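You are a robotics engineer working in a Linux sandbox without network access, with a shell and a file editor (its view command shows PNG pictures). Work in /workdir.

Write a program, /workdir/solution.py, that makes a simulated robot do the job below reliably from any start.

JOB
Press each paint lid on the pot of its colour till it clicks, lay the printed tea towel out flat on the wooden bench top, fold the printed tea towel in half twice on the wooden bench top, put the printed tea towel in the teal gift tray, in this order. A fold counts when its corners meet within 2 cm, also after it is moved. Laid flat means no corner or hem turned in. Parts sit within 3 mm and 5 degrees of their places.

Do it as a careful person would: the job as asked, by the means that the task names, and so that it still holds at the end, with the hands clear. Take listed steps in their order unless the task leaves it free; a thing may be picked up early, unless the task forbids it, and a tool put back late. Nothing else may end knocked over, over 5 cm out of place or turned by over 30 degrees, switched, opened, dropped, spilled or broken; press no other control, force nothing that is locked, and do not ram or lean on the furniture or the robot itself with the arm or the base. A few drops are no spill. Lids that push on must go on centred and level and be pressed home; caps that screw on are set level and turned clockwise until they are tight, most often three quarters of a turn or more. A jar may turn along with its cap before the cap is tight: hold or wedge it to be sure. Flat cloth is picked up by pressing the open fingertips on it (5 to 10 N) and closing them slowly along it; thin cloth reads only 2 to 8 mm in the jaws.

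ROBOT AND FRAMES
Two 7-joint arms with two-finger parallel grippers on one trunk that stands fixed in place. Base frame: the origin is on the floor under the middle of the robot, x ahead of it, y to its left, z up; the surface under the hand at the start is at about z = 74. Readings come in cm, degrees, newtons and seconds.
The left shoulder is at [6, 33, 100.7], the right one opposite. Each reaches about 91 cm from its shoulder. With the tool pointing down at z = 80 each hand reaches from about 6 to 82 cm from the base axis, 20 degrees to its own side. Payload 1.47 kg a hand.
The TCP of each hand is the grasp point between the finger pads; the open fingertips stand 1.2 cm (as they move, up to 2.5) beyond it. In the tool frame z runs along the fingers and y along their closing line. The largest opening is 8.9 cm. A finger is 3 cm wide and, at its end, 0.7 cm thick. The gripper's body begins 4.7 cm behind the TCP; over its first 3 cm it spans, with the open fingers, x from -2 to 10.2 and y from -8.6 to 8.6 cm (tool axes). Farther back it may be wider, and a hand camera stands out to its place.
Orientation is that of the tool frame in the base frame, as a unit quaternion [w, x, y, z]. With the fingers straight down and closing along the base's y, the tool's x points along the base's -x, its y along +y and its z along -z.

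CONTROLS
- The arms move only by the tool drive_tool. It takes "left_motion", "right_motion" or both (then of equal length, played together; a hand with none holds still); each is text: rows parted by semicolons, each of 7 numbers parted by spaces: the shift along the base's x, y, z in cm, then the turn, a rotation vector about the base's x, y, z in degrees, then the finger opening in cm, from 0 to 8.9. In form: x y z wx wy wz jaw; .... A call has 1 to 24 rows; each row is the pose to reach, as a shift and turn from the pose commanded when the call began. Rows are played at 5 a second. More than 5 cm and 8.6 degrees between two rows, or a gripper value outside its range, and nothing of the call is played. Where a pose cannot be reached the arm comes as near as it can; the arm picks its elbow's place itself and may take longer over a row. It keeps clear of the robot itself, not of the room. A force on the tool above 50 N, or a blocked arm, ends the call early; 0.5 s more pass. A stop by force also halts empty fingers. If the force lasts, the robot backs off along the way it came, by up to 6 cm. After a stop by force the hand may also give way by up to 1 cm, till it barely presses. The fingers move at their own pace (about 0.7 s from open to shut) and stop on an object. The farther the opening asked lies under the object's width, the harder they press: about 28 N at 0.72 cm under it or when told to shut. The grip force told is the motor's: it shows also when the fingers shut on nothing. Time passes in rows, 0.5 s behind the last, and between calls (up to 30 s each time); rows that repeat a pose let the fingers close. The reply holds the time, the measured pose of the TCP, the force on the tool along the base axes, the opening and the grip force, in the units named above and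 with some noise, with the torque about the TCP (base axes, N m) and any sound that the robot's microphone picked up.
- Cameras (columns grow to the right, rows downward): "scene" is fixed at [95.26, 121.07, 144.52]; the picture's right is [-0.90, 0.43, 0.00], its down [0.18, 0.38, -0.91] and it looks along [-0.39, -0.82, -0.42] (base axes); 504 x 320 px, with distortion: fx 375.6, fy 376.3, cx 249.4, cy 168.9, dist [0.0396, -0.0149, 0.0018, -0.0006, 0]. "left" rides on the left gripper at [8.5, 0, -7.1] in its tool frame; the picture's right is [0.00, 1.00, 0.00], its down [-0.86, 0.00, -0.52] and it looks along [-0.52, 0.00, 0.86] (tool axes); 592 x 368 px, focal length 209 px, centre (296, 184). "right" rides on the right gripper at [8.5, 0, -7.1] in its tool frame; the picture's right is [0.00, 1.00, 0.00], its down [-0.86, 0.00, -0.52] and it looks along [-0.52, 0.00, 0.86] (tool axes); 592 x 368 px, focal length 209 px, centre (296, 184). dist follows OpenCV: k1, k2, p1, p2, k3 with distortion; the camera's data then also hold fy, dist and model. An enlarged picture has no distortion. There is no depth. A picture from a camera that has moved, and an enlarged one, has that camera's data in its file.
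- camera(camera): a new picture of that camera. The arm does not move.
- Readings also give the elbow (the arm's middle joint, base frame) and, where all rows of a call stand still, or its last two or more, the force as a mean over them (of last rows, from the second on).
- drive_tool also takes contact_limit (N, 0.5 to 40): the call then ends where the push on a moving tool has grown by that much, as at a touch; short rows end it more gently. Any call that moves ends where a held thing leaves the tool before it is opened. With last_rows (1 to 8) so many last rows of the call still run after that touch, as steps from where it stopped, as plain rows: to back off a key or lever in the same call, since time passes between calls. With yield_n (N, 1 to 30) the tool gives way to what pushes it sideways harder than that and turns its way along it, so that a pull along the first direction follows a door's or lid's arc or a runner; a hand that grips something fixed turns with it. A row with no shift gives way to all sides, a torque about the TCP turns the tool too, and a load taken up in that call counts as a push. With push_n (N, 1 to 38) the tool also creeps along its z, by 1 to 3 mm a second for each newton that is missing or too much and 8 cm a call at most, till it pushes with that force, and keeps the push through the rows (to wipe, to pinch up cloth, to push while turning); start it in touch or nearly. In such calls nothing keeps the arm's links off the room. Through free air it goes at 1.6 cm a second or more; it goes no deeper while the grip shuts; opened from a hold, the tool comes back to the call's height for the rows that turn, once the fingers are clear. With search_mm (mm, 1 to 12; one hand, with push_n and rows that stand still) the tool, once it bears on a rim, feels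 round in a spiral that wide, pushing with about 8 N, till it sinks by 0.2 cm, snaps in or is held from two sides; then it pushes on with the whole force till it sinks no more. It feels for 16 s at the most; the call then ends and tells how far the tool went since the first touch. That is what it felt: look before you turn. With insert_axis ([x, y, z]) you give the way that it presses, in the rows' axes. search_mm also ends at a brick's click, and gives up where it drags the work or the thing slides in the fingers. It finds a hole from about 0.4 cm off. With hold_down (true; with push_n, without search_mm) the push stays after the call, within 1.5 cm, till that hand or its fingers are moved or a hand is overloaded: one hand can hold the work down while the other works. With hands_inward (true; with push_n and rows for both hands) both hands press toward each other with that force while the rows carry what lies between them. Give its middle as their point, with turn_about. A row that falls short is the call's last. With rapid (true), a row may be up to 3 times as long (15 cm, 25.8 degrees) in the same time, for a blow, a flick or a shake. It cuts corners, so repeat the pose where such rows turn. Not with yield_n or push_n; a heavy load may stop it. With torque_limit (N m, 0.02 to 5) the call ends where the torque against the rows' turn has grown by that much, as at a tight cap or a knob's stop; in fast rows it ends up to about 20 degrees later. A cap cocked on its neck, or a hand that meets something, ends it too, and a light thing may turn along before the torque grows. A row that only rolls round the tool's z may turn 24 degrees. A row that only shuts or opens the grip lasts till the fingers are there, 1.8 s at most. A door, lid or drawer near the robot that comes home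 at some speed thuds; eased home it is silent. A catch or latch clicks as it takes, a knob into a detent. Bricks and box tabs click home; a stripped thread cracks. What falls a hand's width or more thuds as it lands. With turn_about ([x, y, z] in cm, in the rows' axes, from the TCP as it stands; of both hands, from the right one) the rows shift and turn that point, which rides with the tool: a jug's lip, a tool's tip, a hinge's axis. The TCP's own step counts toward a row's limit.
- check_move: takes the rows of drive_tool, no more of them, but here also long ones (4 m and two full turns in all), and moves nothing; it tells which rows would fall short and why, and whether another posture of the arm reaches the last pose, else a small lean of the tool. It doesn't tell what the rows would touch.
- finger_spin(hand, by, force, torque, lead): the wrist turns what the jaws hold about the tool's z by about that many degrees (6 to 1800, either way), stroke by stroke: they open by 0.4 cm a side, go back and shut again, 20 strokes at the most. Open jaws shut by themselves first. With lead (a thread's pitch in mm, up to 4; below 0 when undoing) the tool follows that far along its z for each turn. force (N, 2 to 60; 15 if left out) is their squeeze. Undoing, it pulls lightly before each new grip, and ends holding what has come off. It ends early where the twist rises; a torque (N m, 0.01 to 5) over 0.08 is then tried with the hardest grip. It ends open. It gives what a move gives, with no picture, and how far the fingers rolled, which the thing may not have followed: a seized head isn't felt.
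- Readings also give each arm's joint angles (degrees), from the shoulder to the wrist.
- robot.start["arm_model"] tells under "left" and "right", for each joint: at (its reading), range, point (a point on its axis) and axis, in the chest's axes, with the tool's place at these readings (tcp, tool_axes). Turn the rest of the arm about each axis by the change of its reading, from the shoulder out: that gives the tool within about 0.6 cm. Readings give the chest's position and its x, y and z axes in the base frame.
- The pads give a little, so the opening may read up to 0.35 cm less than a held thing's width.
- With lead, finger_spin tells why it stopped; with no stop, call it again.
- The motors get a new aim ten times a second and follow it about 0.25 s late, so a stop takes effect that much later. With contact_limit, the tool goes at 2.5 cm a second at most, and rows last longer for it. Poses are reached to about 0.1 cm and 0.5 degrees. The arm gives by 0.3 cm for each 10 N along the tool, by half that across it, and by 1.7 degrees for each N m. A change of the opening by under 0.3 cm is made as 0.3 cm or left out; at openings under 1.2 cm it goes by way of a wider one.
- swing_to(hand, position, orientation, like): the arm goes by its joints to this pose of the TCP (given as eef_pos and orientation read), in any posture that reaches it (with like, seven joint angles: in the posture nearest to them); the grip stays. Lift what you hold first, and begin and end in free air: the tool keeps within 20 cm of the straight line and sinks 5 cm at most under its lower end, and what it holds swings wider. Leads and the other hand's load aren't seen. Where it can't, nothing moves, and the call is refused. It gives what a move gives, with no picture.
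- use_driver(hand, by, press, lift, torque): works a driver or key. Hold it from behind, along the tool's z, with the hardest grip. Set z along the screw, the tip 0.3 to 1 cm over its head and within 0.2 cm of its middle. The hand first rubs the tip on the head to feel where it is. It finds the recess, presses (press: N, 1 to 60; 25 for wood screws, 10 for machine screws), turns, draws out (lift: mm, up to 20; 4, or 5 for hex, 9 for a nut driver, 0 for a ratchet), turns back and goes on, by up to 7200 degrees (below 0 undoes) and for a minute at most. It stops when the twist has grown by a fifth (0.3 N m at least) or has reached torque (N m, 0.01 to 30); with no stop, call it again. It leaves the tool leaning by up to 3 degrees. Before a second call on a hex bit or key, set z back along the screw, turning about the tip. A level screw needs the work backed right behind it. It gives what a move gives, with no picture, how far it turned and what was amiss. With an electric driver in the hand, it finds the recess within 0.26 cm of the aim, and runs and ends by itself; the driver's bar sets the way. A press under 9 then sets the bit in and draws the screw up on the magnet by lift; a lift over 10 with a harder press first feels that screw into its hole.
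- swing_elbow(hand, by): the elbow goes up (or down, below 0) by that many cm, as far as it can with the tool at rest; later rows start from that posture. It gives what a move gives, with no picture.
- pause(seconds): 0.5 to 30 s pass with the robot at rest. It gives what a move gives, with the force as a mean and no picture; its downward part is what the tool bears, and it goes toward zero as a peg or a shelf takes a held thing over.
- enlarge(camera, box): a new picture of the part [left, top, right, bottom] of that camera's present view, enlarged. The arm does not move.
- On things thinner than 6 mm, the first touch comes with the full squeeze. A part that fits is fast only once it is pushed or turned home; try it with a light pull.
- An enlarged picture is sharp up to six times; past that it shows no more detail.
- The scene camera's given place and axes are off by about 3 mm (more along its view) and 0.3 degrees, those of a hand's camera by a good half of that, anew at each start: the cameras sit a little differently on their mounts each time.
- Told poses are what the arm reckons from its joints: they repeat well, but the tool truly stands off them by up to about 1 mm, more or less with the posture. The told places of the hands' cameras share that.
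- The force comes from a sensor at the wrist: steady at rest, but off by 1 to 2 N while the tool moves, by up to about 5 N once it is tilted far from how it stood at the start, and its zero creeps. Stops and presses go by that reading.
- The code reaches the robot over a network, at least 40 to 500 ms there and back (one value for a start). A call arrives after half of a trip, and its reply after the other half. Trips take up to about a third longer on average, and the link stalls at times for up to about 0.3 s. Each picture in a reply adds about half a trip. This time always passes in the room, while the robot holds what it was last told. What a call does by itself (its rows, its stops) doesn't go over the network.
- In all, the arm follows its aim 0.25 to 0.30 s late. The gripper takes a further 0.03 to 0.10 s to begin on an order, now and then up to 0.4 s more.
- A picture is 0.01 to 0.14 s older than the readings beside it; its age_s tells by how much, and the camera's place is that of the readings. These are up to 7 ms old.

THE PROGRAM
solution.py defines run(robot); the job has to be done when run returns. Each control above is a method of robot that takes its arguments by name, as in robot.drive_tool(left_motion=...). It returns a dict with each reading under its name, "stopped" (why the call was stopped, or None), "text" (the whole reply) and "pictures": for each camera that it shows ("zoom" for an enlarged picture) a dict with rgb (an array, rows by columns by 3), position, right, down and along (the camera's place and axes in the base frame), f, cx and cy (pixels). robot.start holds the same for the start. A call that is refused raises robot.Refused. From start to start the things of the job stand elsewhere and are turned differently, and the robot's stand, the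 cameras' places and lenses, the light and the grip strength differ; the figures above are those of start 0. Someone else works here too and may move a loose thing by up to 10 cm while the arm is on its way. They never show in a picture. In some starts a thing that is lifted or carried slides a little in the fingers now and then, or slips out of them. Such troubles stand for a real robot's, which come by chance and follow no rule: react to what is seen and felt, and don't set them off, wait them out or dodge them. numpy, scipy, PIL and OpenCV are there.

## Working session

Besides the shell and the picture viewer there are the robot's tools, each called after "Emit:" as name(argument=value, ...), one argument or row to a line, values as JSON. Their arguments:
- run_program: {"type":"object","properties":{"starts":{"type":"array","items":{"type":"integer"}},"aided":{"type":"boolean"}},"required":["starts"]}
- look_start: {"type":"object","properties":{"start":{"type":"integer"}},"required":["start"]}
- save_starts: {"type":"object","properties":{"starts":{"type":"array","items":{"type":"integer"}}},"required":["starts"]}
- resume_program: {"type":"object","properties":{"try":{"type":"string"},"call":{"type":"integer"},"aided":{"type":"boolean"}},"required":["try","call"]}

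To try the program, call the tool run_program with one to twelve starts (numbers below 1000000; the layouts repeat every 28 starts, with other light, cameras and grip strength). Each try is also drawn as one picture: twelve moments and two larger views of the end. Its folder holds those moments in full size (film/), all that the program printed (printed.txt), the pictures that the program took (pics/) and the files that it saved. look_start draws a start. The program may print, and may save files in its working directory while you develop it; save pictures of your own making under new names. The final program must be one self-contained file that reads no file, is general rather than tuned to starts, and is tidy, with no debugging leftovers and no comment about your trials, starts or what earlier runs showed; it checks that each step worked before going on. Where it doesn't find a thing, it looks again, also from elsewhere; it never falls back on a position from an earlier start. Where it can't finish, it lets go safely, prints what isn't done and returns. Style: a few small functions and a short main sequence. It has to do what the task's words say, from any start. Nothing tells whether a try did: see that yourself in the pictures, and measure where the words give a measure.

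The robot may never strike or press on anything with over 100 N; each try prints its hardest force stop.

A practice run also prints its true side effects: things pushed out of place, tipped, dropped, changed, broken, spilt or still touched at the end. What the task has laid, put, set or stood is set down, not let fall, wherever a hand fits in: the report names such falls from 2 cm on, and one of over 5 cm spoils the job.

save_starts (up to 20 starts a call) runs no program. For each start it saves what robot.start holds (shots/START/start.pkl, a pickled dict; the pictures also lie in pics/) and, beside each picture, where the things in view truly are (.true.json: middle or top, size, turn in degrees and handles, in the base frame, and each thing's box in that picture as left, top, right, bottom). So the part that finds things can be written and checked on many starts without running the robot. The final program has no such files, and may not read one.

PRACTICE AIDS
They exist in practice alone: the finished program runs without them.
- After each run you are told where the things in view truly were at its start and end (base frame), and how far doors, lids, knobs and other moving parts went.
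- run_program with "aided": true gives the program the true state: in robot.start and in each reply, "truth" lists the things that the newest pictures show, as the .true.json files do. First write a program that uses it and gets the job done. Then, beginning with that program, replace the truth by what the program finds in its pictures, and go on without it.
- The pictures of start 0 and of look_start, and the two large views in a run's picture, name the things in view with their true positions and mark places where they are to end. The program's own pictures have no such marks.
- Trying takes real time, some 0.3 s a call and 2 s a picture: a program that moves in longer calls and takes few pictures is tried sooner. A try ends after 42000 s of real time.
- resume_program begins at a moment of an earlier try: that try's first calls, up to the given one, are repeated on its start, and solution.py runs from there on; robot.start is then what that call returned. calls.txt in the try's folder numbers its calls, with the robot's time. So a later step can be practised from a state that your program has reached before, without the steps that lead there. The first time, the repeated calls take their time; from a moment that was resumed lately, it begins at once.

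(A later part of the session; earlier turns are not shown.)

```bash
cd /workdir && cat src/cloth.py
```

```text
X, Y = np.eye(2)
FACING = {"left": 270.0, "right": 90.0}
CROSSWISE = {"left": 180.0, "right": 90.0}
BITES, GAP, HEM, INSET, LAYER, FINGER = (3.0, 3.4, 3.8), 1.2, 2.1, 1.5, 0.13, 0.7
LET_FALL = (1.3, 0, 0), (2, 0, 0), (2.7, 0, 0.1), (3.4, 0, 0.3), (3.4, 0, 0.8), (3.4, 0, 2), (3.4, 0, 3.2)
PAT_DOWN = (1.3, 0, 0), (2.3, 0, 0.5), (3.4, 0, 0.9), (3.4, 0, 0.9), (2.4, 1, 0.8), (1.4, 2, 0.2), (1.4, 2, 0), (1.4, 2, 1), (1.4, 2, 5.5)
UNROLL = (1.3, 0, 0), (2.3, 0, 0), (3.4, 0, 0), (3.4, 0.8, 0), (2.6, 1.6, 0), (1.8, 2.4, 0), (1.4, 3, 0), (1.4, 3, 1), (1.4, 3, 5.5)
LEAVE = (1.3, 0, 0), (2, 0, 0.3), (2, 0, 1.5), (2, 0, 3.2)
Bite = collections.namedtuple("Bite", "xy out yaw")
Edge = collections.namedtuple("Edge", "way side layers left right")
Grip = collections.namedtuple("Grip", "yaw inset depth skew", defaults=(3.0, 0))
LOOSE_EDGES = [Edge(way, -1, 1, Grip(270, inset), Grip(yaw, 2.5)) for way, yaw in ((90, 90), (22, 270)) for inset in (2.5, 4.5)]
SINGLE_EDGE = Edge(90, -1, 1, Grip(270, INSET), Grip(90, INSET))
DOUBLE_EDGE = Edge(0, -1, 2, Grip(270, INSET, 3.2), Grip(270, 2.8, 3.2))
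SPINE = Edge(0, -1, 4, Grip(270, 3.0, 2.8), Grip(270, 3.0, 2.8))


def way_of(ends):
    """The way from an edge's right end, which is given last, to its left one."""
    return unit(ends[0] - ends[1])


def raised(p, by):
    return p + vec(0, 0, by, 0, 0, 0)


def level_reach(hand, p, limit=63.8):
    """The pose, leaning as far as it takes to reach it, but so that both fingertips stay on one level."""
    way = toward(p[3]) * np.sign(toward(p[3]) @ (p[:2] - SHOULDER[hand][:2]))
    p = p.copy()
    for _ in range(15):
        if stretch(hand, p) > limit and way @ unit(p[:2] - SHOULDER[hand][:2]) > 0.3:
            p += vec(0, 0, 0.04, 0, *(2 * way))
    return reachable(hand, p, limit + 0.4)


def levelled(poses, limit=63.8):
    """The poses within reach; a right hand that stands before the left one leans along with it, so that the wrists keep apart."""
    leaning = {h: level_reach(h, p, limit) for h, p in poses.items()}
    if len(poses) == 2 and poses["left"][0] > poses["right"][0] + 8:
        leaning["right"] = level_reach("right", poses["right"] + leaning["left"] - poses["left"], limit)
    return leaning


def abreast(middle, height, span, yaws=FACING, across=Y):
    """Poses for both hands; across points from the right one to the left one."""
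    return {h: reachable(h, pose(middle + SIDE[h] * across * span / 2, TOP + height, yaws[h] + heading(across) - 90)) for h in HANDS}


def over(hand, xy, height, yaw=180.0):
    return {hand: reachable(hand, pose(xy, TOP + height, yaw))}


def apart(bot):
    return norm(bot.pose("left")[:3] - bot.pose("right")[:3])


def carry(bot, *stations, **options):
    """Takes the hands through the stations and makes sure that they got there."""
    stopped = bot.follow({h: [s[h] for s in stations] for h in stations[0]}, **options)["stopped"]
    if stopped or bot.misses(stations[-1]):
        raise Setback(stopped or "a hand fell short")


class Bench:
    """The bench's near edge, the tray, and the middle of the free lane to the right of it."""

    def __init__(self, bot):
        self.bot = bot
        for xy in ((48, 25), (40, 40), (55, 30), (45, 15)):
            self.post = over("left", xy, 42)
            carry(bot, self.post, jaw=OPEN)
            pic = bot.look("left")
            if self.find_tray(pic):
                break
        else:
            raise Setback("the tray is not to be seen")
        self.post = over("left", (48, max(25, self.tray[1] + 2)), 42)
        self.lane = np.clip(0, self.tray[1] - 45, self.tray[1] - 39)
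        scene = Scene(pic, TOP, ((10, self.lane - 5), (60, self.lane + 22)))
        self.edge = np.median(scene.xy[np.argmax(ndi.binary_opening(scene.wood, iterations=3) | scene.cloth, 0), 0, 0])
        self.area = vec(self.edge, self.lane - 27), vec(self.edge + 76, self.tray[1] + 24)

    def find_tray(self, *pics):
        """The tray is what shows teal both on the level of its rim and on that of its foot."""
        levels = [(Scene(pic, TOP), Scene(pic, TOP + TRAY_HEIGHT)) for pic in pics]
        teal = ndi.binary_opening(np.any([foot.teal & rim.teal for foot, rim in levels], 0), iterations=2)
        if not teal.any():
            return False
        middle, size, angle = cv2.minAreaRect(np.float32(levels[0][0].xy[largest(ndi.binary_dilation(teal, iterations=20), teal) & teal]))
        log("TRAYSEEN", vec(*middle), vec(*size), angle, TRUTH.get("towel tray", {}).get("top"), TRUTH.get("towel tray", {}).get("yaw"))
        if abs(np.sort(size) - TRAY_SIZE).max() > 2.5:
            return False
        self.tray, self.tray_way = vec(*middle), toward(nearest_turn(angle + 90 * (size[1] > size[0]), 90, 180))
        return True

    def free(self, xy, margin):
        """Whether these places keep that far from the bench's edge and the tray's walls."""
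        beyond_wall = (abs((xy - self.tray) @ np.array([right_of(self.tray_way), self.tray_way]).T) - TRAY_SIZE / 2).max(-1)
        return (abs(beyond_wall) > margin) & (xy > self.area[0] + margin - (2.5, 0)).all(-1)

    def has_room(self, bite, opening):
        middle, half = bite.xy + bite.out * opening / 2, toward(bite.yaw + 90) * (opening / 2 + 0.3)
        return self.free(np.linspace(middle - half, middle + half), 1.9).all()

    def see(self, hand, around=None, radius=9, height=0.2, plain=0.0):
        if around is None:
            return Scene(self.bot.look(hand), TOP + height, self.area)
        return Scene(self.bot.look(hand), TOP + height, (np.maximum(around - radius, self.area[0]), around + radius), 0.1 if radius < 15 else 0.2, plain)

    def overview(self):
        carry(self.bot, self.post | over("right", (self.edge + 27, self.lane - 6.5), 38, 90), jaw=OPEN)
        log("JOINTS", *[self.bot.state[h + "_joint angles"] for h in HANDS])
        for h in HANDS:
            self.bot.relax(h)
        self.find_tray(self.bot.look("left"))
        return self.see("right")

    def close_view(self, xy, yaw=180):
        carry(self.bot, over("left", self.bot.pose("left")[:2] + 12 * Y, 22, self.bot.pose("left")[3]))
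        carry(self.bot, self.post | over("right", xy, 22, yaw), jaw=OPEN)
        self.find_tray(self.bot.look("left"))
        scene = self.see("right", height=0.5)
        log("FOLDED", vec(*cv2.minAreaRect(np.float32(scene.points()))[1]), scene.area(), TW())
        return scene

    def ends_below(self, guesses, side, height, radius=9):
        """Each hand's close view of its end of an edge."""
        return np.array([self.see(h, guesses[i], radius, height, 0.01).ends(way_of(guesses), side)[i] for i, h in enumerate(HANDS)])


def above(bites, height):
    return levelled({h: pose(bite.xy, TOP + height, bite.yaw) for h, bite in bites.items()})


def finger_loads(bot, hand, unloaded, spread):
    """The sum of the forces on the two fingertips, and by how much the outer one bears more."""
    force, torque = np.split(bot.wrench(hand) - unloaded, 2)
    torque = 100 * torque - np.cross(TIP * pointing(bot.pose(hand)), force)
    return force[2], 2 * torque[:2] @ right_of(spread) / max(spread @ spread, 1)


def stroke(bot, bites, jaws, thickness, base, force, heights=(8, 3.5, 1.5), balanced=False):
    """One fingertip holds the cloth down at the bite, while the other one, farther out and that much lower, goes through these openings."""
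    def touching(h, jaw):
        slope = drops[h] / (max(jaw, 0 if jaws[-1] else 3) + FINGER)
        height = bases[h] + drops[h] - slope * (jaw + FINGER) / 2
        return pose(bites[h].xy + bites[h].out * jaw / 2, TOP + height, bites[h].yaw, -bites[h].out * np.degrees(slope))

    def at(jaw):
        return {h: advance(touching(h, jaw) + leans[h], TIP - tip_length(jaw)) for h in bites}

    bases, drops = dict.fromkeys(bites, base + 0.05), {h: 1.2 * thickness * norm(bite.out) for h, bite in bites.items()}
    hardest = {h: max((raised(touching(h, jaw), 2) for jaw in jaws), key=lambda p: stretch(h, p)) for h in bites}
    leans = {h: p - hardest[h] for h, p in levelled(hardest).items()}
    carry(bot, *({h: reachable(h, raised(p, z), 64.2) for h, p in at(jaws[0]).items()} for z in heights), jaw=jaws[0])
    unloaded, now = {h: bot.wrench(h) for h in bites}, at(jaws[0])
    carry(bot, now, step=0.4)
    for _ in range(8):
        loads = {h: finger_loads(bot, h, unloaded[h], bite.out * (jaws[0] + FINGER)) for h, bite in bites.items()}
        log("LOAD", *[vec(*loads[h], drops[h], bases[h]) for h in bites])
        if all(press - balanced * abs(excess) > 0.6 * force for press, excess in loads.values()):
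            break
        for h, (press, excess) in loads.items():
            tilt = -0.09 * np.clip(excess / press, -1, 1) if balanced and press > 3 else 0
            drops[h] += tilt
            bases[h] += np.clip((press - force) / 20, -force / 25, 0.6) - tilt / 2
        bot.play({h: [[*motion(now[h], p), jaws[0]]] for h, p in at(jaws[0]).items()})
        now = at(jaws[0])
    log("PRESS")
    if max(loads.values())[0] > 35:
        raise Setback("the fingers stand on something")
    bot.play({h: [[*motion(now[h], at(jaw)[h]), jaw] for jaw in jaws] for h in bites})
    if balanced:
        log("AFTER", *[vec(*finger_loads(bot, h, unloaded[h], bite.out * (jaws[-1] + FINGER))) for h, bite in bites.items()])


def pinch(bot, bench, bites, opening, thickness, base=0.0, force=7):
    """Ploughs the cloth up against the inner fingertip and lifts it. Returns whether the fingers hold any."""
    if not all(bench.has_room(bite, opening) for bite in bites.values()):
        raise Setback("no room for the fingers")
    stroke(bot, bites, (*np.arange(opening, 1.3, -0.5), 0), thickness, base, force)
    bot.follow({h: [p] for h, p in above(bites, 2.7 + thickness).items()}, step=1.5)
    return all(0.15 < bot.width(h) < 2.5 for h in bites)


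def release(bot, outs, steps):
    """Opens outward only, so that the hem between the fingers falls that way; steps give opening, advance and rise."""
    rows = {}
    for h, out in outs.items():
        way, back = rotation(bot.pose(h)).apply([[0, 1, 0], [0, 0, -1]])
        way, back = way * np.sign(way[:2] @ out), back if back[0] < 0 else vec(0, 0, 1)
        rows[h] = [[*(way * jaw / 2 + vec(*out, 0) * ahead + back * max(rise, -way[2] * jaw)), 0, 0, 0, jaw] for jaw, ahead, rise in steps]
    bot.play(rows)


def grip_spots(bench, scene, hand):
    points = scene.xy[ndi.distance_transform_edt(scene.cloth) * scene.cell > 2.6]
    return points[bench.free(points, 5.2) & (abs(norm(points - SHOULDER[hand][:2]) - 49) < 29) & (SIDE[hand] * (points[:, 1] - bench.lane) > -20)]


def take_anywhere(bot, bench, scene, hand, away_from):
    """Pinches the top layer as far from that point as the hand can."""
    spots = grip_spots(bench, scene, hand)
    if not len(spots):
        raise Setback("the towel is out of reach")
    spot = spots[np.argmax(norm(spots - away_from))]
    yaw = heading(spot - SHOULDER[hand][:2]) + 180
    if stretch(hand, pose(spot, TOP + 3)) < 63.8:
        yaw = nearest_turn(heading(spot - away_from) + 90, 180, 180)
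    out = toward(nearest_turn(yaw + 90, heading(spot - scene.points().mean(0)), 180))
    for opening, *touch in ((4.0, 0, 0.3, 7), (6.0, 0.25, 0, 12)):
        if pinch(bot, bench, {hand: Bite(spot - out * opening / 2, out, yaw)}, opening, *touch):
            return
    raise Setback("the fingers did not get the towel")


def take_corner(bot, bench, hand, corner, depth, yaw):
    bite = Bite(corner.xy + corner.short * INSET + corner.long * depth, -corner.long, nearest_turn(heading(corner.short), yaw, 180))
    held = bench.has_room(bite, depth + GAP) and pinch(bot, bench, {hand: bite}, depth + GAP, LAYER)
    zoom(bot, [hand], "corner")
    return held


def drop_end(bot, hand):
    carry(bot, over(hand, bot.pose(hand), 2.5, bot.pose(hand)[3]), step=3)
    bot.play({hand: [[0, 0, rise, 0, 0, 0, 3.5] for rise in (0, 3, 7)]})


def fetch(bot, bench):
    """The left hand brings the towel into the lane. Returns the right hand's view of it and where it was let go."""
    for offset in (8, -12, 24):
        carry(bot, over("left", bench.tray + (15, offset), 30, 270) | over("right", (bench.edge + 22, bench.lane - 32), 30, 90))
        scene = bench.see("left", height=2)
        if len(grip_spots(bench, scene, "left")):
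            break
    take_anywhere(bot, bench, scene, "left", scene.points().mean(0) + (10, 10))
    end = vec(bench.edge + 50, bench.lane + 22)
    carry(bot, over("left", bot.pose("left")[:2] - (4, 4), 36), over("left", (bench.edge + 5, bench.lane + 2), 46))
    carry(bot, over("left", end, 8), step=3.5)
    drop_end(bot, "left")
    carry(bot, bench.post | over("right", (bench.edge + 20, bench.lane + 3), 23, 90), jaw=OPEN)
    bot.relax("right")
    scene = bench.see("right")
    log("FETCHED", TW())
    return scene, end


def trail(bot, bench, scene, away_from):
    """The right hand drags the towel up over the bench's edge, so that a corner comes last. Returns how far it went."""
    start, end = vec(bench.edge - 5, min(bench.lane + 10, 0)), vec(bench.edge + 57, bench.lane - 13)
    take_anywhere(bot, bench, scene, "right", away_from)
    carry(bot, over("right", bot.pose("right"), 15), over("right", (bench.edge + 13, bench.lane), 50), over("right", start, 58))
    carry(bot, over("right", start, 44), over("right", (start + end) / 2, 20), over("right", end, 8), over("right", end - (17, 9), 17), step=4.2)
    bot.relax("right")
    return start, end


def take_tip(bot, bench, start, end):
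    """The left hand takes the trailing corner, if that is far enough from the right one. Returns how far."""
    for depth in BITES:
        carry(bot, over("left", start + (17, 0), 23, 270), jaw=OPEN)
        scene = bench.see("left", start + (17, -7), 22)
        if scene.area() < 10:
            return 0
        tip = scene.farthest(start - end)
        inward = unit(scene.points()[norm(scene.points() - tip) < 8].mean(0) - tip)
        seen = [c for c in scene.corners() if norm(c.xy - tip) < 4]
        log("TIP", depth, norm(tip - end), [(np.round(c.xy, 1).tolist(), round(c.flaw, 2)) for c in scene.corners(1)], bot.width("right"), DIST(bot.pose("right")), DIST(vec(*tip, TOP)))
        if norm(tip - end) < 42:
            return 0
        if take_corner(bot, bench, "left", seen[0] if seen else Corner(tip - right_of(inward) * INSET, inward, right_of(inward), 1), depth, 240):
            return norm(tip - end)
    return 0


def take_diagonal(bot, bench, scene):
    """Returns a span that the hands can spread to."""
    scene, end = (scene, scene.points().mean(0) + (-4, 4)) if len(grip_spots(bench, scene, "right")) else fetch(bot, bench)
    for _ in range(4):
        start, end = trail(bot, bench, scene, end)
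        length = take_tip(bot, bench, start, end)
        if length:
            return min(length - 2.5, 44)
        carry(bot, bench.post | over("right", end - (10, 0), 6), jaw={"left": OPEN})
< truncated lines 288-349 >
...      self.opening = max(toward(grip.skew) @ (grip.depth, grip.inset) for grip in edge[-2:]) + deeper + GAP

    def bites_for(self, middle, across, side):
        """Side is 1 or -1 for an edge that lies facing to the right or left of its way, and 0 for one that the towel hangs from."""
        bites, turn = {}, nearest_turn(heading(across), self.edge.way) - 90
        for h, grip in zip(HANDS, self.edge[-2:]):
            ways = np.array([side * right_of(across), SIDE[h] * across])
            out = toward(grip.skew) @ ways
            xy = middle + (-grip.depth, self.length / 2 - grip.inset) @ ways - out * self.deeper
            bites[h] = Bite(xy, out, grip.yaw + turn + side * SIDE[h] * grip.skew)
        return bites

    def poses(self, middle, across, side, height):
        return {h: reachable(h, pose(bite.xy, TOP + height, bite.yaw), 62.2) for h, bite in self.bites_for(middle, across, side).items()}

    def lifted(self, back, height, flat=1):
        across = way_of(self.ends)
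        return self.poses(self.ends.mean(0) - self.edge.side * right_of(across) * back, across, self.edge.side * flat, height)

    def possible(self, bench):
        return (way_of(self.ends) @ toward(self.edge.way) > 0.85 and 15.5 < norm(self.bites["left"].xy - self.bites["right"].xy) < SHORT
                and all(bench.has_room(bite, self.opening) and 22.5 < norm(bite.xy - SHOULDER[h][:2]) < 77 for h, bite in self.bites.items()))


def close_on(bot, bench, hold):
    """Returns whether all layers came up with the fingers."""
    thickness, force = {1: (LAYER, 6), 2: (0.22, 9.5), 4: (0.42, 10)}[hold.edge.layers]
    stroke(bot, hold.bites, (*np.arange(hold.opening, 1.3, -0.5), 0), thickness, 0, force, (5.5, 3, 1.5))
    far = np.argmax(hold.ends[:, 0])
    if hold.edge.layers > 1:
        zoom(bot, [HANDS[far]], "shut")
        log("SHUT", bot.pose(HANDS[far])[:3], TW())
    with contextlib.suppress(Setback):
        if hold.edge.layers == 1:
            carry(bot, above(hold.bites, 2.8), step=1.5)
            return min(map(bot.width, HANDS)) > 0.15
        if hold.edge.layers == 4:
            carry(bot, hold.lifted(0, 2.5), hold.lifted(0, 6.5), step=2)
            return 0.29 < bot.width("left") < 0.85 and bot.width("right") > 0.15
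        carry(bot, hold.lifted(0, 2.5), hold.lifted(7, 6.5, 0.45), step=2)
        behind = bench.see(HANDS[far], hold.ends[far], 12).cover(hold.ends[far] - 2 * X, 4)
        log("BEHIND", behind)
        return min(map(bot.width, HANDS)) > 0.15 and behind < 0.06
    return False


def take_edge(bot, bench, scene, edge):
    """Lifts all layers of the edge by its two ends."""
    hold = Hold(edge, scene.ends(scene.axis(toward(edge.way)), edge.side))
    for deeper in (0, 0.6, 1.2):
        carry(bot, above({h: bite._replace(xy=bite.xy + 2 * bite.out) for h, bite in hold.bites.items()}, 10), jaw=OPEN)
        hold = Hold(edge, bench.ends_below(hold.ends, edge.side, 0.4 if edge.layers == 1 else 1.1), deeper)
        log("ENDS", edge.layers, deeper, *hold.ends, TW())
        if not hold.possible(bench):
            raise Setback("the edge is out of shape")
        held = close_on(bot, bench, hold)
        zoom(bot, HANDS, "edge")
        log("HELD", held, *[bot.width(h) for h in HANDS], *[bot.pose(h)[:3] for h in HANDS], TW())
        if held:
            return hold
        carry(bot, hold.lifted(-0.3, 2), hold.lifted(-0.5, 0.3 + 0.1 * edge.layers), step=1.5)
        release(bot, {h: bite.out for h, bite in hold.bites.items()}, LET_FALL)
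    raise Setback("the fingers did not get the whole edge")


def set_down(bot, goal, out):
    carry(bot, *({h: p + vec(*(-back * out), rise, 0, 0, 0) for h, p in goal.items()} for back, rise in ((2, 3), (0, 1.2), (0, 0.4), (0, 0))), step=2.5)


def comb_out(bot, bench, yaws, span):
    """Hangs the towel in front of the bench, draws it up over the edge and lays it down at full length."""
    length, tail = LONG - HEM, vec(max(bench.edge + 4, 27), bench.lane)
    too_far = norm(tail + (LONG, span / 2) - SHOULDER["left"][:2]) - 80
    tail[1] += np.clip(too_far, 0, 2)
    way = toward(np.clip(1.5 * (too_far - 4), 0, 4.5))
    grip = span, yaws, -right_of(way)
    front, end = tail - way * (tail[0] - bench.edge + 5), tail + way * length
    carry(bot, abreast(front + (15, 2), 30, span - 1, {h: (bot.pose(h)[3] + yaws[h]) / 2 for h in HANDS}), abreast(front, LONG + 2, *grip))
    carry(bot, *(abreast(xy, z, *grip) for xy, z in ((front, LONG - 10), (front + 31 * way, 7), (end - 6 * way, 4))), step=3.8)
    set_down(bot, {h: p - vec(*(2.7 * way), 0, 0, 0, 0) for h, p in abreast(end + 2.7 * way, 0.85, *grip).items()}, way)
    release(bot, dict.fromkeys(HANDS, way), PAT_DOWN)
    log("COMBED", tail, TW())


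def loose_edge(bench, scene):
    """A short edge that the hands can take, with an end that the print shows to be a corner."""
    for edge in LOOSE_EDGES if scene.area() > 0.62 * LONG * SHORT else ():
        across = scene.axis(toward(edge.way))
        ends = scene.ends(across)
        known = any(norm(c.xy - end) < 3 and abs(c.short @ across) > 0.8 for c in scene.corners(0.6) for end in ends)
        if known and Hold(edge, ends).possible(bench):
            return edge


def spread(bot, bench, scene, edge):
    """Combs the towel out by this loose edge, or else by a short edge that is first found in the heap."""
    if edge:
        take_edge(bot, bench, scene, edge)
        yaws = {"left": edge.left.yaw, "right": edge.right.yaw}
        comb_out(bot, bench, yaws, pull_taut(bot, bench, yaws, SHORT - edge.left.inset - edge.right.inset)[0])
    else:
        take_ear(bot, bench, take_diagonal(bot, bench, scene))
        span, twist = pull_taut(bot, bench, CROSSWISE, SHORT - 2)
        comb_out(bot, bench, FACING | {"left": 90 if twist < 0 and span > 25 else 270}, span)


def flatten(bot, bench):
    passes = 0
    for turn in range(14):
        scene = bench.overview()
        edge = passes < 3 and loose_edge(bench, scene)
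        log("VIEW_flat", turn, scene.lies_flat(), edge and edge.way, scene.cloth.sum() * 0.04 / 1680, TW(), [(np.round(c.xy, 1).tolist(), round(c.flaw, 2)) for c in scene.corners(1)])
        if passes and scene.lies_flat() and Hold(SINGLE_EDGE, scene.ends(scene.axis(Y))).possible(bench):
            return scene
        LATE(bot)
        passes = passes + 1 if edge else 0
        try:
            spread(bot, bench, scene, edge)
        except Setback as trouble:
            log("SETBACK", trouble, [f.name for f in _tb.extract_tb(trouble.__traceback__)][1:])
            let_go(bot, bench)
            passes *= 3
    raise Setback("the towel does not lie flat")


def loosen(bot, hold, middle, across, side, steps):
    zoom(bot, HANDS, "down")
    log("DOWN", *[bot.pose(h)[:3] for h in HANDS], TW())
    release(bot, {h: bite.out for h, bite in hold.bites_for(middle, across, side).items()}, steps)
    zoom(bot, HANDS, "loose")
    log("LOOSE", TW())
    carry(bot, hold.poses(middle, across, side, 5), hold.poses(middle, across, side, 10))


def lay_edge(bot, hold, middle, across, side, height, steps):
    set_down(bot, hold.poses(middle, across, side, height), side * right_of(across))
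    loosen(bot, hold, middle, across, side, steps)


def turn_over(bot, bench, scene, edge, low, high, arc, level):
    """Lifts the edge toward the opposite one, whose middle is first drawn within these bounds. Returns the hold and the ends of the lower half."""
    ends = scene.ends(scene.axis(toward(edge.way)), -edge.side)
    across, hold = way_of(ends), take_edge(bot, bench, scene, edge)
    ends += ends.mean(0).clip(low, high) - ends.mean(0)
    carry(bot, *(hold.poses(ends.mean(0) - right_of(across) * back, across, side, height) for back, height, side in arc), step=2.8)
    ends = bench.ends_below(ends, 1, level, 8.5)
    log("TAILS", *ends, norm(ends[0] - ends[1]) - hold.length, TW())
    if abs(norm(ends[0] - ends[1]) - hold.length) > 3:
        raise Setback("the lower half is out of shape")
    return hold, ends


def fold_along(bot, bench, scene):
    """Turns the near half over onto the far one, and keeps up with it where it slides ahead."""
    arc = (29, 26, 0), (22, 20.5, 0), (14, 13, 0)
    hold, ends = turn_over(bot, bench, scene, SINGLE_EDGE, None, (max(bench.edge + 28, 55), bench.tray[1] - 40), arc, 0.4)
    for back, height in ((6, 7), (2, 3.7), (0, 1.6), (0, V["low1"])):
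        across, out = way_of(ends), right_of(way_of(ends))
        goal = ends + np.outer(V["beyond1"], out)
        middle, across = goal.mean(0) - V["aside1"] * across, way_of(goal)
        carry(bot, hold.poses(middle - back * out, across, 1, height), step=2.5)
        if 1 < height < 4:
            with contextlib.suppress(Setback):
                ahead = (bench.ends_below(ends, 1, 0.4, 6) - ends) @ out
                ends = ends + np.outer(ahead.clip(0, 2.5), out)
                log("SLID", back, ahead, TW())
    loosen(bot, hold, middle, across, 1, V["release1"])
    carry(bot, hold.poses(middle, across, 1, 10), jaw=OPEN)
    for h in HANDS:
        bot.look(h, (176, 85, 416, 234))
    log("CORNERS 0", *ends, TW())
    GROSS()
    return bench.close_view(middle - X * LONG / 4)


def fold_across(bot, bench, scene):
    """Turns the left half over onto the right one, corners on corners."""
    arc = (25, 13, 0), (16, 12, 0), (10, 9, 0.4), (6, 7, 0.7)
    hold, ends = turn_over(bot, bench, scene, V["double"], (0, min(-12, bench.tray[1] - 38)), None, arc, 1.1)
    across = way_of(ends)
    middle = ends[0] + across * (V["along2"] - hold.length / 2) + right_of(across) * V["beyond2"]
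    lay_edge(bot, hold, middle, across, 1, 0.88, V["release2"])
    return bench.close_view(middle + Y * SHORT / 4)


def sweep(bot, pin, start, end, level, force):
    """The right hand holds the layers down, while the left one strokes their slack out from start to end."""
    yaw = nearest_turn(heading(end - start) + 90, 270, 180)
    now = levelled({"left": pose(end, level + 2.5, yaw), "right": pose(pin, level + 2.5, yaw)})
    now["left"][:2] = start
    carry(bot, {h: reachable(h, raised(p, 5)) for h, p in now.items()}, now, jaw=0)
    unloaded, forces = {h: bot.force(h)[2] for h in HANDS}, {"left": force, "right": 11}
    rises = dict.fromkeys(HANDS, -1.85)
    for _ in range(7):
        bot.play({h: [[0, 0, rise * part, 0, 0, 0, 0] for part in ((0.6, 0.8, 1) if rise < -1 else (1,))] for h, rise in rises.items()})
        excess = {h: (bot.force(h)[2] - unloaded[h]) / forces[h] - 1 for h in HANDS}
        log("PINS", *[vec(bot.force(h)[2] - unloaded[h], bot.pose(h)[2] - level) for h in HANDS])
        if max(map(abs, excess.values())) < 0.3:
            break
        rises = {h: np.clip(excess[h] * forces[h] / 18, -0.3, 0.6) for h in HANDS}
    bot.play({"left": [[*shift, 0, 0, 0, 0, 0] for shift in np.linspace((0, 0), end - start, int(norm(end - start)) + 2)[1:]]})
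    carry(bot, {h: reachable(h, raised(bot.pose(h), 4)) for h in HANDS})
    zoom(bot, ["left"], "swept")
    log("SWEPT", TW())


def peer(bot, hand, corner, out):
    carry(bot, over(hand, corner + 3 * out, 12, nearest_turn(heading(-out), 180)), over(hand, corner + 3 * out, 6.5, nearest_turn(heading(-out), 180)), jaw=OPEN)
    bot.look(hand, (216, 150, 376, 250))
    log("PEER", TW())
    carry(bot, over(hand, corner, 14, bot.pose(hand)[3]))


def smooth(bot, bench, scene):
    ends = scene.ends(scene.axis(X), 1)
    along = way_of(ends)
    out = right_of(along)
    sweep(bot, ends[1] + 3.5 * along - 5 * out, ends[0] - 5 * along - 2.6 * out, ends[0] + 0.3 * along - 2.6 * out, TOP, V["sweep"])
    scene = bench.close_view(ends[0] - 3 * along - 9.5 * out, 270)
    log("JUDGE", TW())
    peer(bot, "right", scene.corner(along, out), unit(along + out))
    return scene


def put_in_tray(bot, bench, scene):
    """Lifts the folded towel by its last fold and draws it into the tray over the far wall."""
    hold, across = take_edge(bot, bench, scene, V["spine"]), bench.tray_way
    start, angle, far = hold.ends.mean(0), heading(way_of(hold.ends)), right_of(across)
    way = (0, 0, 11), (0, 0.05, 17), (0.1, 0.3, 21), (0.5, 0.7, 22), (1, 1, 22)
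    carry(bot, *(hold.poses(start + (bench.tray + 11.5 * far - start) * gone, toward(angle + (90 - angle) * turned), -1, z) for gone, turned, z in way), step=3.5)
    bot.look("scene"); log("HUNG", TW())
    descent = (11.5, 17.5), (6, 16), (1.5, 12.5), (-2.3, 8), (-5.3, 5.5)
    carry(bot, *(hold.poses(bench.tray + far * ahead - across, across, -1, z) for ahead, z in descent), step=2)
    lay_edge(bot, hold, bench.tray - 9.6 * far - across, across, -1, 1.1, LEAVE)


def let_go(bot, bench):
    """Lays down in the lane whatever the hands still hold, and lifts them clear."""
    for h in HANDS:
        bot.relax(h)
    holding = [h for h in HANDS if bot.jaw[h] == 0 and bot.width(h) > 0.08]
    if holding and max(bot.pose(h)[2] for h in holding) > TOP + 8:
        middle = np.mean([bot.pose(h)[:2] for h in HANDS], 0)
        spread = {h: (bot.pose(h)[:2] - middle) * min(1, 45 / apart(bot)) for h in HANDS}
        bot.follow({h: [reachable(h, pose(vec(bench.edge + ahead, bench.lane + 3) + spread[h], TOP + height, bot.pose(h)[3]))
                        for ahead, height in ((16, 42), (36, 25), (36, 5))] for h in HANDS})
    bot.fingers(HANDS, 4)
    for h in sorted(HANDS, key=lambda h: -bot.pose(h)[0]):
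        clear = raised(bot.pose(h), max(0, TOP + 14 - bot.pose(h)[2]))
        bot.go(h, *(reachable(h, clear + vec(0, SIDE[h] * aside, 0, 0, 0, 0)) for aside in (0, 10)))


V.update(double=DOUBLE_EDGE, spine=SPINE)


def pack_towel(bot, bench, scene=None):
    scene = scene or flatten(bot, bench)
    finish(bot, bench, fold_along(bot, bench, scene))


def tray_view(bot, bench):
    carry(bot, over("left", bench.tray + (5, 1), 22, 90) | over("right", (bench.edge + 20, bench.tray[1] - 40), 24), jaw=OPEN)
    scene = Scene(bot.look("left"), TOP + 0.9, (bench.tray - 18, bench.tray + 18), 0.1)
    log("INTRAY", TW())
    return scene


def smooth_in_tray(bot, bench):
    """Strokes the slack that the lift has left in the top layer out along the hems, one fingertip holding down behind the other."""
    carry(bot, over("right", bot.pose("right")[:2] - 8 * Y, 16, bot.pose("right")[3]))
    scene = tray_view(bot, bench)
    ends = scene.ends(scene.axis(bench.tray_way), -1)
    along, out = way_of(ends), right_of(way_of(ends))
    for pin in (1.5, 7.5):
        bite = Bite(ends[0] - 3 * along + pin * out, out, heading(along))
        if bench.has_room(bite, 8.5):
            stroke(bot, {"left": bite}, np.arange(3.5, 8.6, 0.5), 0, 0.9, V["inch"], (6, 3, 1.5), True)
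            bot.play({"left": [[0, 0, rise, 0, 0, 0, OPEN] for rise in (1, 4)]})
            bot.look("left"); log("INCHED", TW())
    scene = tray_view(bot, bench)


def finish(bot, bench, scene):
    scene = fold_across(bot, bench, scene)
    log("JUDGE", TW())
    GROSS2()
    put_in_tray(bot, bench, scene)
    smooth_in_tray(bot, bench)
```

```bash
cd /workdir && sed -n 286,352p src/cloth.py; cat src/devcloth.py src/dev.py src/e9.py src/e23.py
```

```text
            return min(length - 2.5, 44)
        carry(bot, bench.post | over("right", end - (10, 0), 6), jaw={"left": OPEN})
        drop_end(bot, "right")
        scene = bench.overview()
    raise Setback("no two opposite corners found")


def lay_diagonal(bot, bench, span):
    """Laid down by its diagonal the towel shows its other corners. The right hand lets go."""
    near = vec(max(bench.edge + 6, 29), bench.lane + 20 - span / 2)
    carry(bot, abreast(near + (20, 0), 39, span, CROSSWISE), abreast(near + (36, 0), 37, span, CROSSWISE))
    carry(bot, *(abreast(near + (x, 0), z, span, CROSSWISE) for x, z in ((20, 20), (6, 7), (0, 4.5))), step=4)
    bot.play({"right": [[0, 0, rise, 0, 0, 0, 3.5] for rise in (0, 3, 7)]})


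def find_ear(bot, bench):
    """The corner next to the one in the left hand, if it lies open."""
    hold = bot.pose("left")[:2]
    carry(bot, over("right", hold + (24, -19), 24, 90), jaw=OPEN)
    scene = bench.see("right", hold + (28, -12), 22)
    points = scene.points()
    ear = points[np.argmax(points @ toward(25) - 3 * (norm(points - hold) - SHORT).clip(0))]
    short = unit(hold - ear)
    log("EARS", ear, norm(hold - ear), [(np.round(c.xy, 1).tolist(), round(c.flaw, 2), round(heading(c.short) - heading(short))) for c in scene.corners(1)], DIST(bot.pose("left")), DIST(vec(*ear, TOP)))
    seen = [c for c in scene.corners() if norm(c.xy - ear) < 6 and c.short @ short > 0.6]
    if norm(ear - hold) > 23 - 2 * bool(seen):
        return seen[0] if seen else Corner(ear, -right_of(short), short, 1)


def take_ear(bot, bench, span):
    """The right hand changes from the diagonal to the short edge."""
    for again in (False, True):
        if again:
            take_anywhere(bot, bench, bench.see("right"), "right", bot.pose("left")[:2])
        lay_diagonal(bot, bench, max(apart(bot), span - 3) if again else span)
        for depth in BITES:
            ear = find_ear(bot, bench)
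            if not ear:
                break
            if take_corner(bot, bench, "right", ear, depth, 160):
                return
    raise Setback("the fingers did not get the corner")


def pull_taut(bot, bench, yaws, limit):
    """Returns the span at which the held edge is taut, and how it twists the left hand."""
    middle, span = vec(bench.edge + 14, bench.lane + 2), np.clip(apart(bot), 23, 26)
    carry(bot, abreast(middle, 27, span, yaws))
    slack, twist = bot.force("left")[1], bot.state["left_ft_torque"][2]
    while span < limit and slack - bot.force("left")[1] < 4:
        span += 2.5 if span < 27 else 1.2
        carry(bot, abreast(middle, 27, span, yaws))
    log("NOTE U%.1f/%.1f/%.2f" % (span, slack - bot.force("left")[1], bot.state["left_ft_torque"][2] - twist))
    return min(span, limit, SHORT - 2 * INSET), bot.state["left_ft_torque"][2] - twist


class Hold:
    """The way both hands hold an edge of the towel, and where they have to be for any other place of it."""

    def __init__(self, edge, ends, deeper=0.0):
        self.edge, self.ends, self.deeper = edge, ends, deeper
        self.length = norm(ends[0] - ends[1])
        self.bites = self.bites_for(ends.mean(0), way_of(ends), edge.side)
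        self.opening = max(toward(grip.skew) @ (grip.depth, grip.inset) for grip in edge[-2:]) + deeper + GAP

    def bites_for(self, middle, across, side):
        """Side is 1 or -1 for an edge that lies facing to the right or left of its way, and 0 for one that the towel hangs from."""


V = {"beyond1": (-0.7, 1.0), "beyond2": 0.3, "along2": 1.2, "aside1": 0.3, "sweep": 4, "inch": 10, "low1": 0.8}


def TW():
    t = TRUTH.get("printed tea towel", {})
    if "own_corners" not in t:
        return ""
    c = np.array(t["own_corners"])
    return "TW " + " ".join("(%.1f %.1f %.1f)" % (p[0], p[1], p[2] - 74) for p in c) + " xy %.1f xyz %.1f open %s top %.1f" % (
        norm((c[:, None] - c)[..., :2]).max(), norm(c[:, None] - c).max(), t.get("lies_open"), t["top_z"] - 74)


def DIST(p):
    return norm(np.array(TRUTH.get("printed tea towel", {}).get("own_corners", [[0, 0, 0]])) - p[:3]).round(1)


def zoom(bot, hands, tag):
    for h in hands:
        bot.look(h, (166, 130, 426, 292))
    log("Z_" + tag, *[bot.width(h) for h in hands])


def GOOD_ENOUGH(turn):
    return turn >= 3 and TRUTH.get("printed tea towel", {}).get("lies_open", 0) >= 0.93


def LATE(bot):
    if _time.time() - getattr(bot.robot, "t0", 1e18) > CAP[0] - 900:
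        raise TimeoutError("late")


def GROSS():
    c = np.array(TRUTH.get("printed tea towel", {}).get("own_corners", np.zeros((4, 3))))[:, :2]
    c = c[np.argsort(-c[:, 1])]
    if max(norm(c[0] - c[1]), norm(c[2] - c[3])) > 3.5:
        raise Setback("gross fold 1")


def GROSS2():
    c = np.array(TRUTH.get("printed tea towel", {}).get("own_corners", np.zeros((4, 3))))[:, :2]
    if norm(c[:, None] - c).max() > 4.5:
        raise Setback("gross fold 2")


import os as _os, time as _time, json as _json, traceback as _tb
try:
    START = int(_os.getcwd().split("start")[-1].split("_")[0])
except ValueError:
    START = -1
TRUTH = {}
CAP = [3400]


def log(*a):
    a = [np.round(x, 2).tolist() if isinstance(x, (np.ndarray, float, np.floating)) else x for x in a]
    if START < 0:
        print(*a)
        return
    with open("log.txt", "a") as f:
        print(*a, file=f)


class Spy:
    """Logs every call."""
    def __init__(self, robot):
        self._r = robot
        self.start = robot.start
        self.n = 0
        self.k = 0
        self.t0 = _time.time()
        TRUTH.update({t["name"]: t for t in robot.start.get("truth", [])})
        self.Refused = robot.Refused

    def __getattr__(self, name):
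        f = getattr(self._r, name)

        def call(**kw):
            if _time.time() - self.t0 > CAP[0]:
                raise TimeoutError("cap")
            try:
                rep = f(**kw)
            except Exception as e:
                log("EXC", name, kw, repr(e))
                raise
            self.n += 1
            TRUTH.update({t["name"]: t for t in rep.get("truth", [])})
            head = "#%d [%.0f]" % (self.n, _time.time() - self.t0)
            if name in ("camera", "enlarge"):
                tw = {t["name"]: t for t in rep.get("truth", [])}.get("printed tea towel", {})
                log(head, "PIC", self.k, *kw.values(), tw.get("own_corners", ""), tw.get("lies_open", ""), tw.get("top_z", ""))
                if "truth" in rep:
                    _json.dump(rep["truth"], open("truth%03d.json" % self.k, "w"))
                self.k += 1
            elif "time_s" in rep:
                b = Bot.__new__(Bot); b.state = rep
                hs = [h for h in HANDS if h + "_motion" in kw or kw.get("hand") == h]
                known = ("eef_pos", "orientation", "wrist_force", "ft_torque", "width", "finger_force", "joint angles", "elbow", "mean force", "joints allow")
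                extra = [l for l in rep["text"].split("\n") if not l.startswith(("chest", "time_s", "stopped")) and not any(k in l.split(":")[0] for k in known)]
                log(head, "t=%.1f" % rep["time_s"], "" if name == "drive_tool" else name,
                    *["%s n=%d %s F%s w%.2f j7=%d |" % (h[0], kw.get(h + "_motion", "").count(";") + 1, np.round(b.pose(h), 2).tolist(), b.force(h).tolist(), b.width(h), rep[h + "_joint angles"][6]) for h in hs],
                    {k: v for k, v in kw.items() if "motion" not in k} or "", (rep["stopped"] or "")[:160], extra or "")
            return rep
        return call


def resumed(robot, folder):
    """A bot for a resumed try, with the white balance of that try's first pictures."""
    pics = {}
    for h in HANDS:
        p = _json.load(open("/workdir/runs/%s/pics/000_%s.json" % (folder, h)))
        pics[h] = {k: np.array(v, float) if k in ("position", "right", "down", "along") else v for k, v in p.items()}
        pics[h]["rgb"] = cv2.imread("/workdir/runs/%s/pics/000_%s.png" % (folder, h))[:, :, ::-1].copy()
    spy = Spy(robot)
    spy.start = dict(robot.start, pictures=pics)
    return Bot(spy)

STARTS = [533, 536, 539, 545, 552, 556, 557, 559, 561, 564, 567, 573]

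def main(robot):
    bot = Bot(Spy(robot))
    k = STARTS.index(START) if START in STARTS else 0
    bench = Bench(bot)
    log("BENCH", bench.edge, bench.lane, TRUTH["wooden bench top"]["top"][0] - 40)
    for attempt in range(5):
        a, b, c = (k + attempt) % 2, (k // 2 + attempt) % 2, (k // 4 + k // 2 + k) % 2
        V.update(release1=UNROLL, release2=(LET_FALL, UNROLL)[b], double=DOUBLE_EDGE._replace(left=Grip(270, (1.9, 4.5)[a], 3.2)),
                 spine=Edge(0, -1, 4, Grip(270, 3.0, (2.8, 3.4)[c]), Grip(270, 3.0, (2.8, 3.4)[c])))
        log("CHECK attempt", attempt, ("i1.9", "i4.5")[a], "LU"[b], ("s2.8", "s3.4")[c])
        try:
            pack_towel(bot, bench)
        except Setback as trouble:
            log("SETBACK", trouble, [f.name for f in _tb.extract_tb(trouble.__traceback__)][2:])
            let_go(bot, bench)


def run(robot):
    try:
        main(robot)
    except Exception:
        log(_tb.format_exc())

ORDER = [3, 0, 1, 2]


def layers():
    return np.array(TRUTH["printed tea towel"]["own_corners"])[ORDER]


def note(bot, hand, tag):
    bot.look(hand, (166, 100, 426, 262))
    c = layers()
    r = (c - (*c[:3, :2].mean(0), 74)) * (1, -1, 1)
    log("STATE %-8s" % tag, " ".join("(%4.1f %4.1f %4.1f)" % tuple(p) for p in r), "xy %.1f" % norm((c[:, None] - c)[..., :2]).max(), "at", c[:3, :2].mean(0), bot.width(hand))


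def hover(bot, hand, yaw=180):
    carry(bot, over(hand, layers().mean(0)[:2] + 4 * toward(yaw), 8, yaw), jaw=OPEN)


def draw_out(bot, hand, out, side, yaw):
    c = layers()[:, :2]
    outline, top = (c[:3] @ out).max(), c[3] @ out
    log("DEFICIT", outline - top)
    if outline - top < 0.9:
        return
    xy = out * (outline - 0.55) + side * ((c @ side).min() - 1.5)
    gap = outline - top + 0.7
    stroke(bot, {hand: Bite(xy, -out, yaw)}, np.linspace(gap, 1.25, max(2, int((gap - 1.25) / 0.35) + 1)), -0.15, 0.45, 10, (6, 3, 1.5), True)
    note(bot, hand, "drawn")
    bot.play({hand: [[0, 0, rise, 0, 0, 0, 1.25] for rise in (0.7, 2, 5)]})


def straddle(bot, hand, out, side, yaw, reach):
    c = layers()[:, :2]
    tip = out * (c @ out).max() + side * (c @ side).max()
    stroke(bot, {hand: Bite(tip - unit(out + side) * (reach - 1.5), 0 * out, yaw)}, (*np.arange(2 * reach + 0.9, 1.3, -0.7), 0), 0, 0, 7, (6, 3, 1.5))
    note(bot, hand, "astride")


def run(robot):
    try:
        bot = resumed(robot, "042_start552")
        bench = Bench(bot)
        V.update(beyond2=0.1, along2=1.0, release2=LET_FALL)
        scene = fold_across(bot, bench, bench.close_view(vec(46, -8)))
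        along = scene.axis(X)
        out = right_of(along)
        hover(bot, "right")
        note(bot, "right", "folded")
        draw_out(bot, "right", out, along, heading(along) + 180)
        hover(bot, "right")
        note(bot, "right", "y")
        draw_out(bot, "right", along, out, heading(along) + 90)
        hover(bot, "right")
        note(bot, "right", "x")
        straddle(bot, "right", out, along, heading(along) + 135, 3.3)
        here = bot.pose("right")
        carry(bot, {"right": here + vec(-2, 2, 7, 0, 0, 0)}, step=2)
        note(bot, "right", "lifted")
        bot.look("right"); bot.look("scene", (150, 100, 350, 227))
        carry(bot, {"right": here + vec(0, 0, 0.7, 0, 0, 0)}, step=2)
        bot.play({"right": [[0, 0, rise, 0, 0, 0, jaw] for jaw, rise in ((1.5, 0), (2.5, 0), (2.5, 2), (2.5, 5))]})
        hover(bot, "right")
        note(bot, "right", "let go")
    except Exception:
        log(_tb.format_exc())
```

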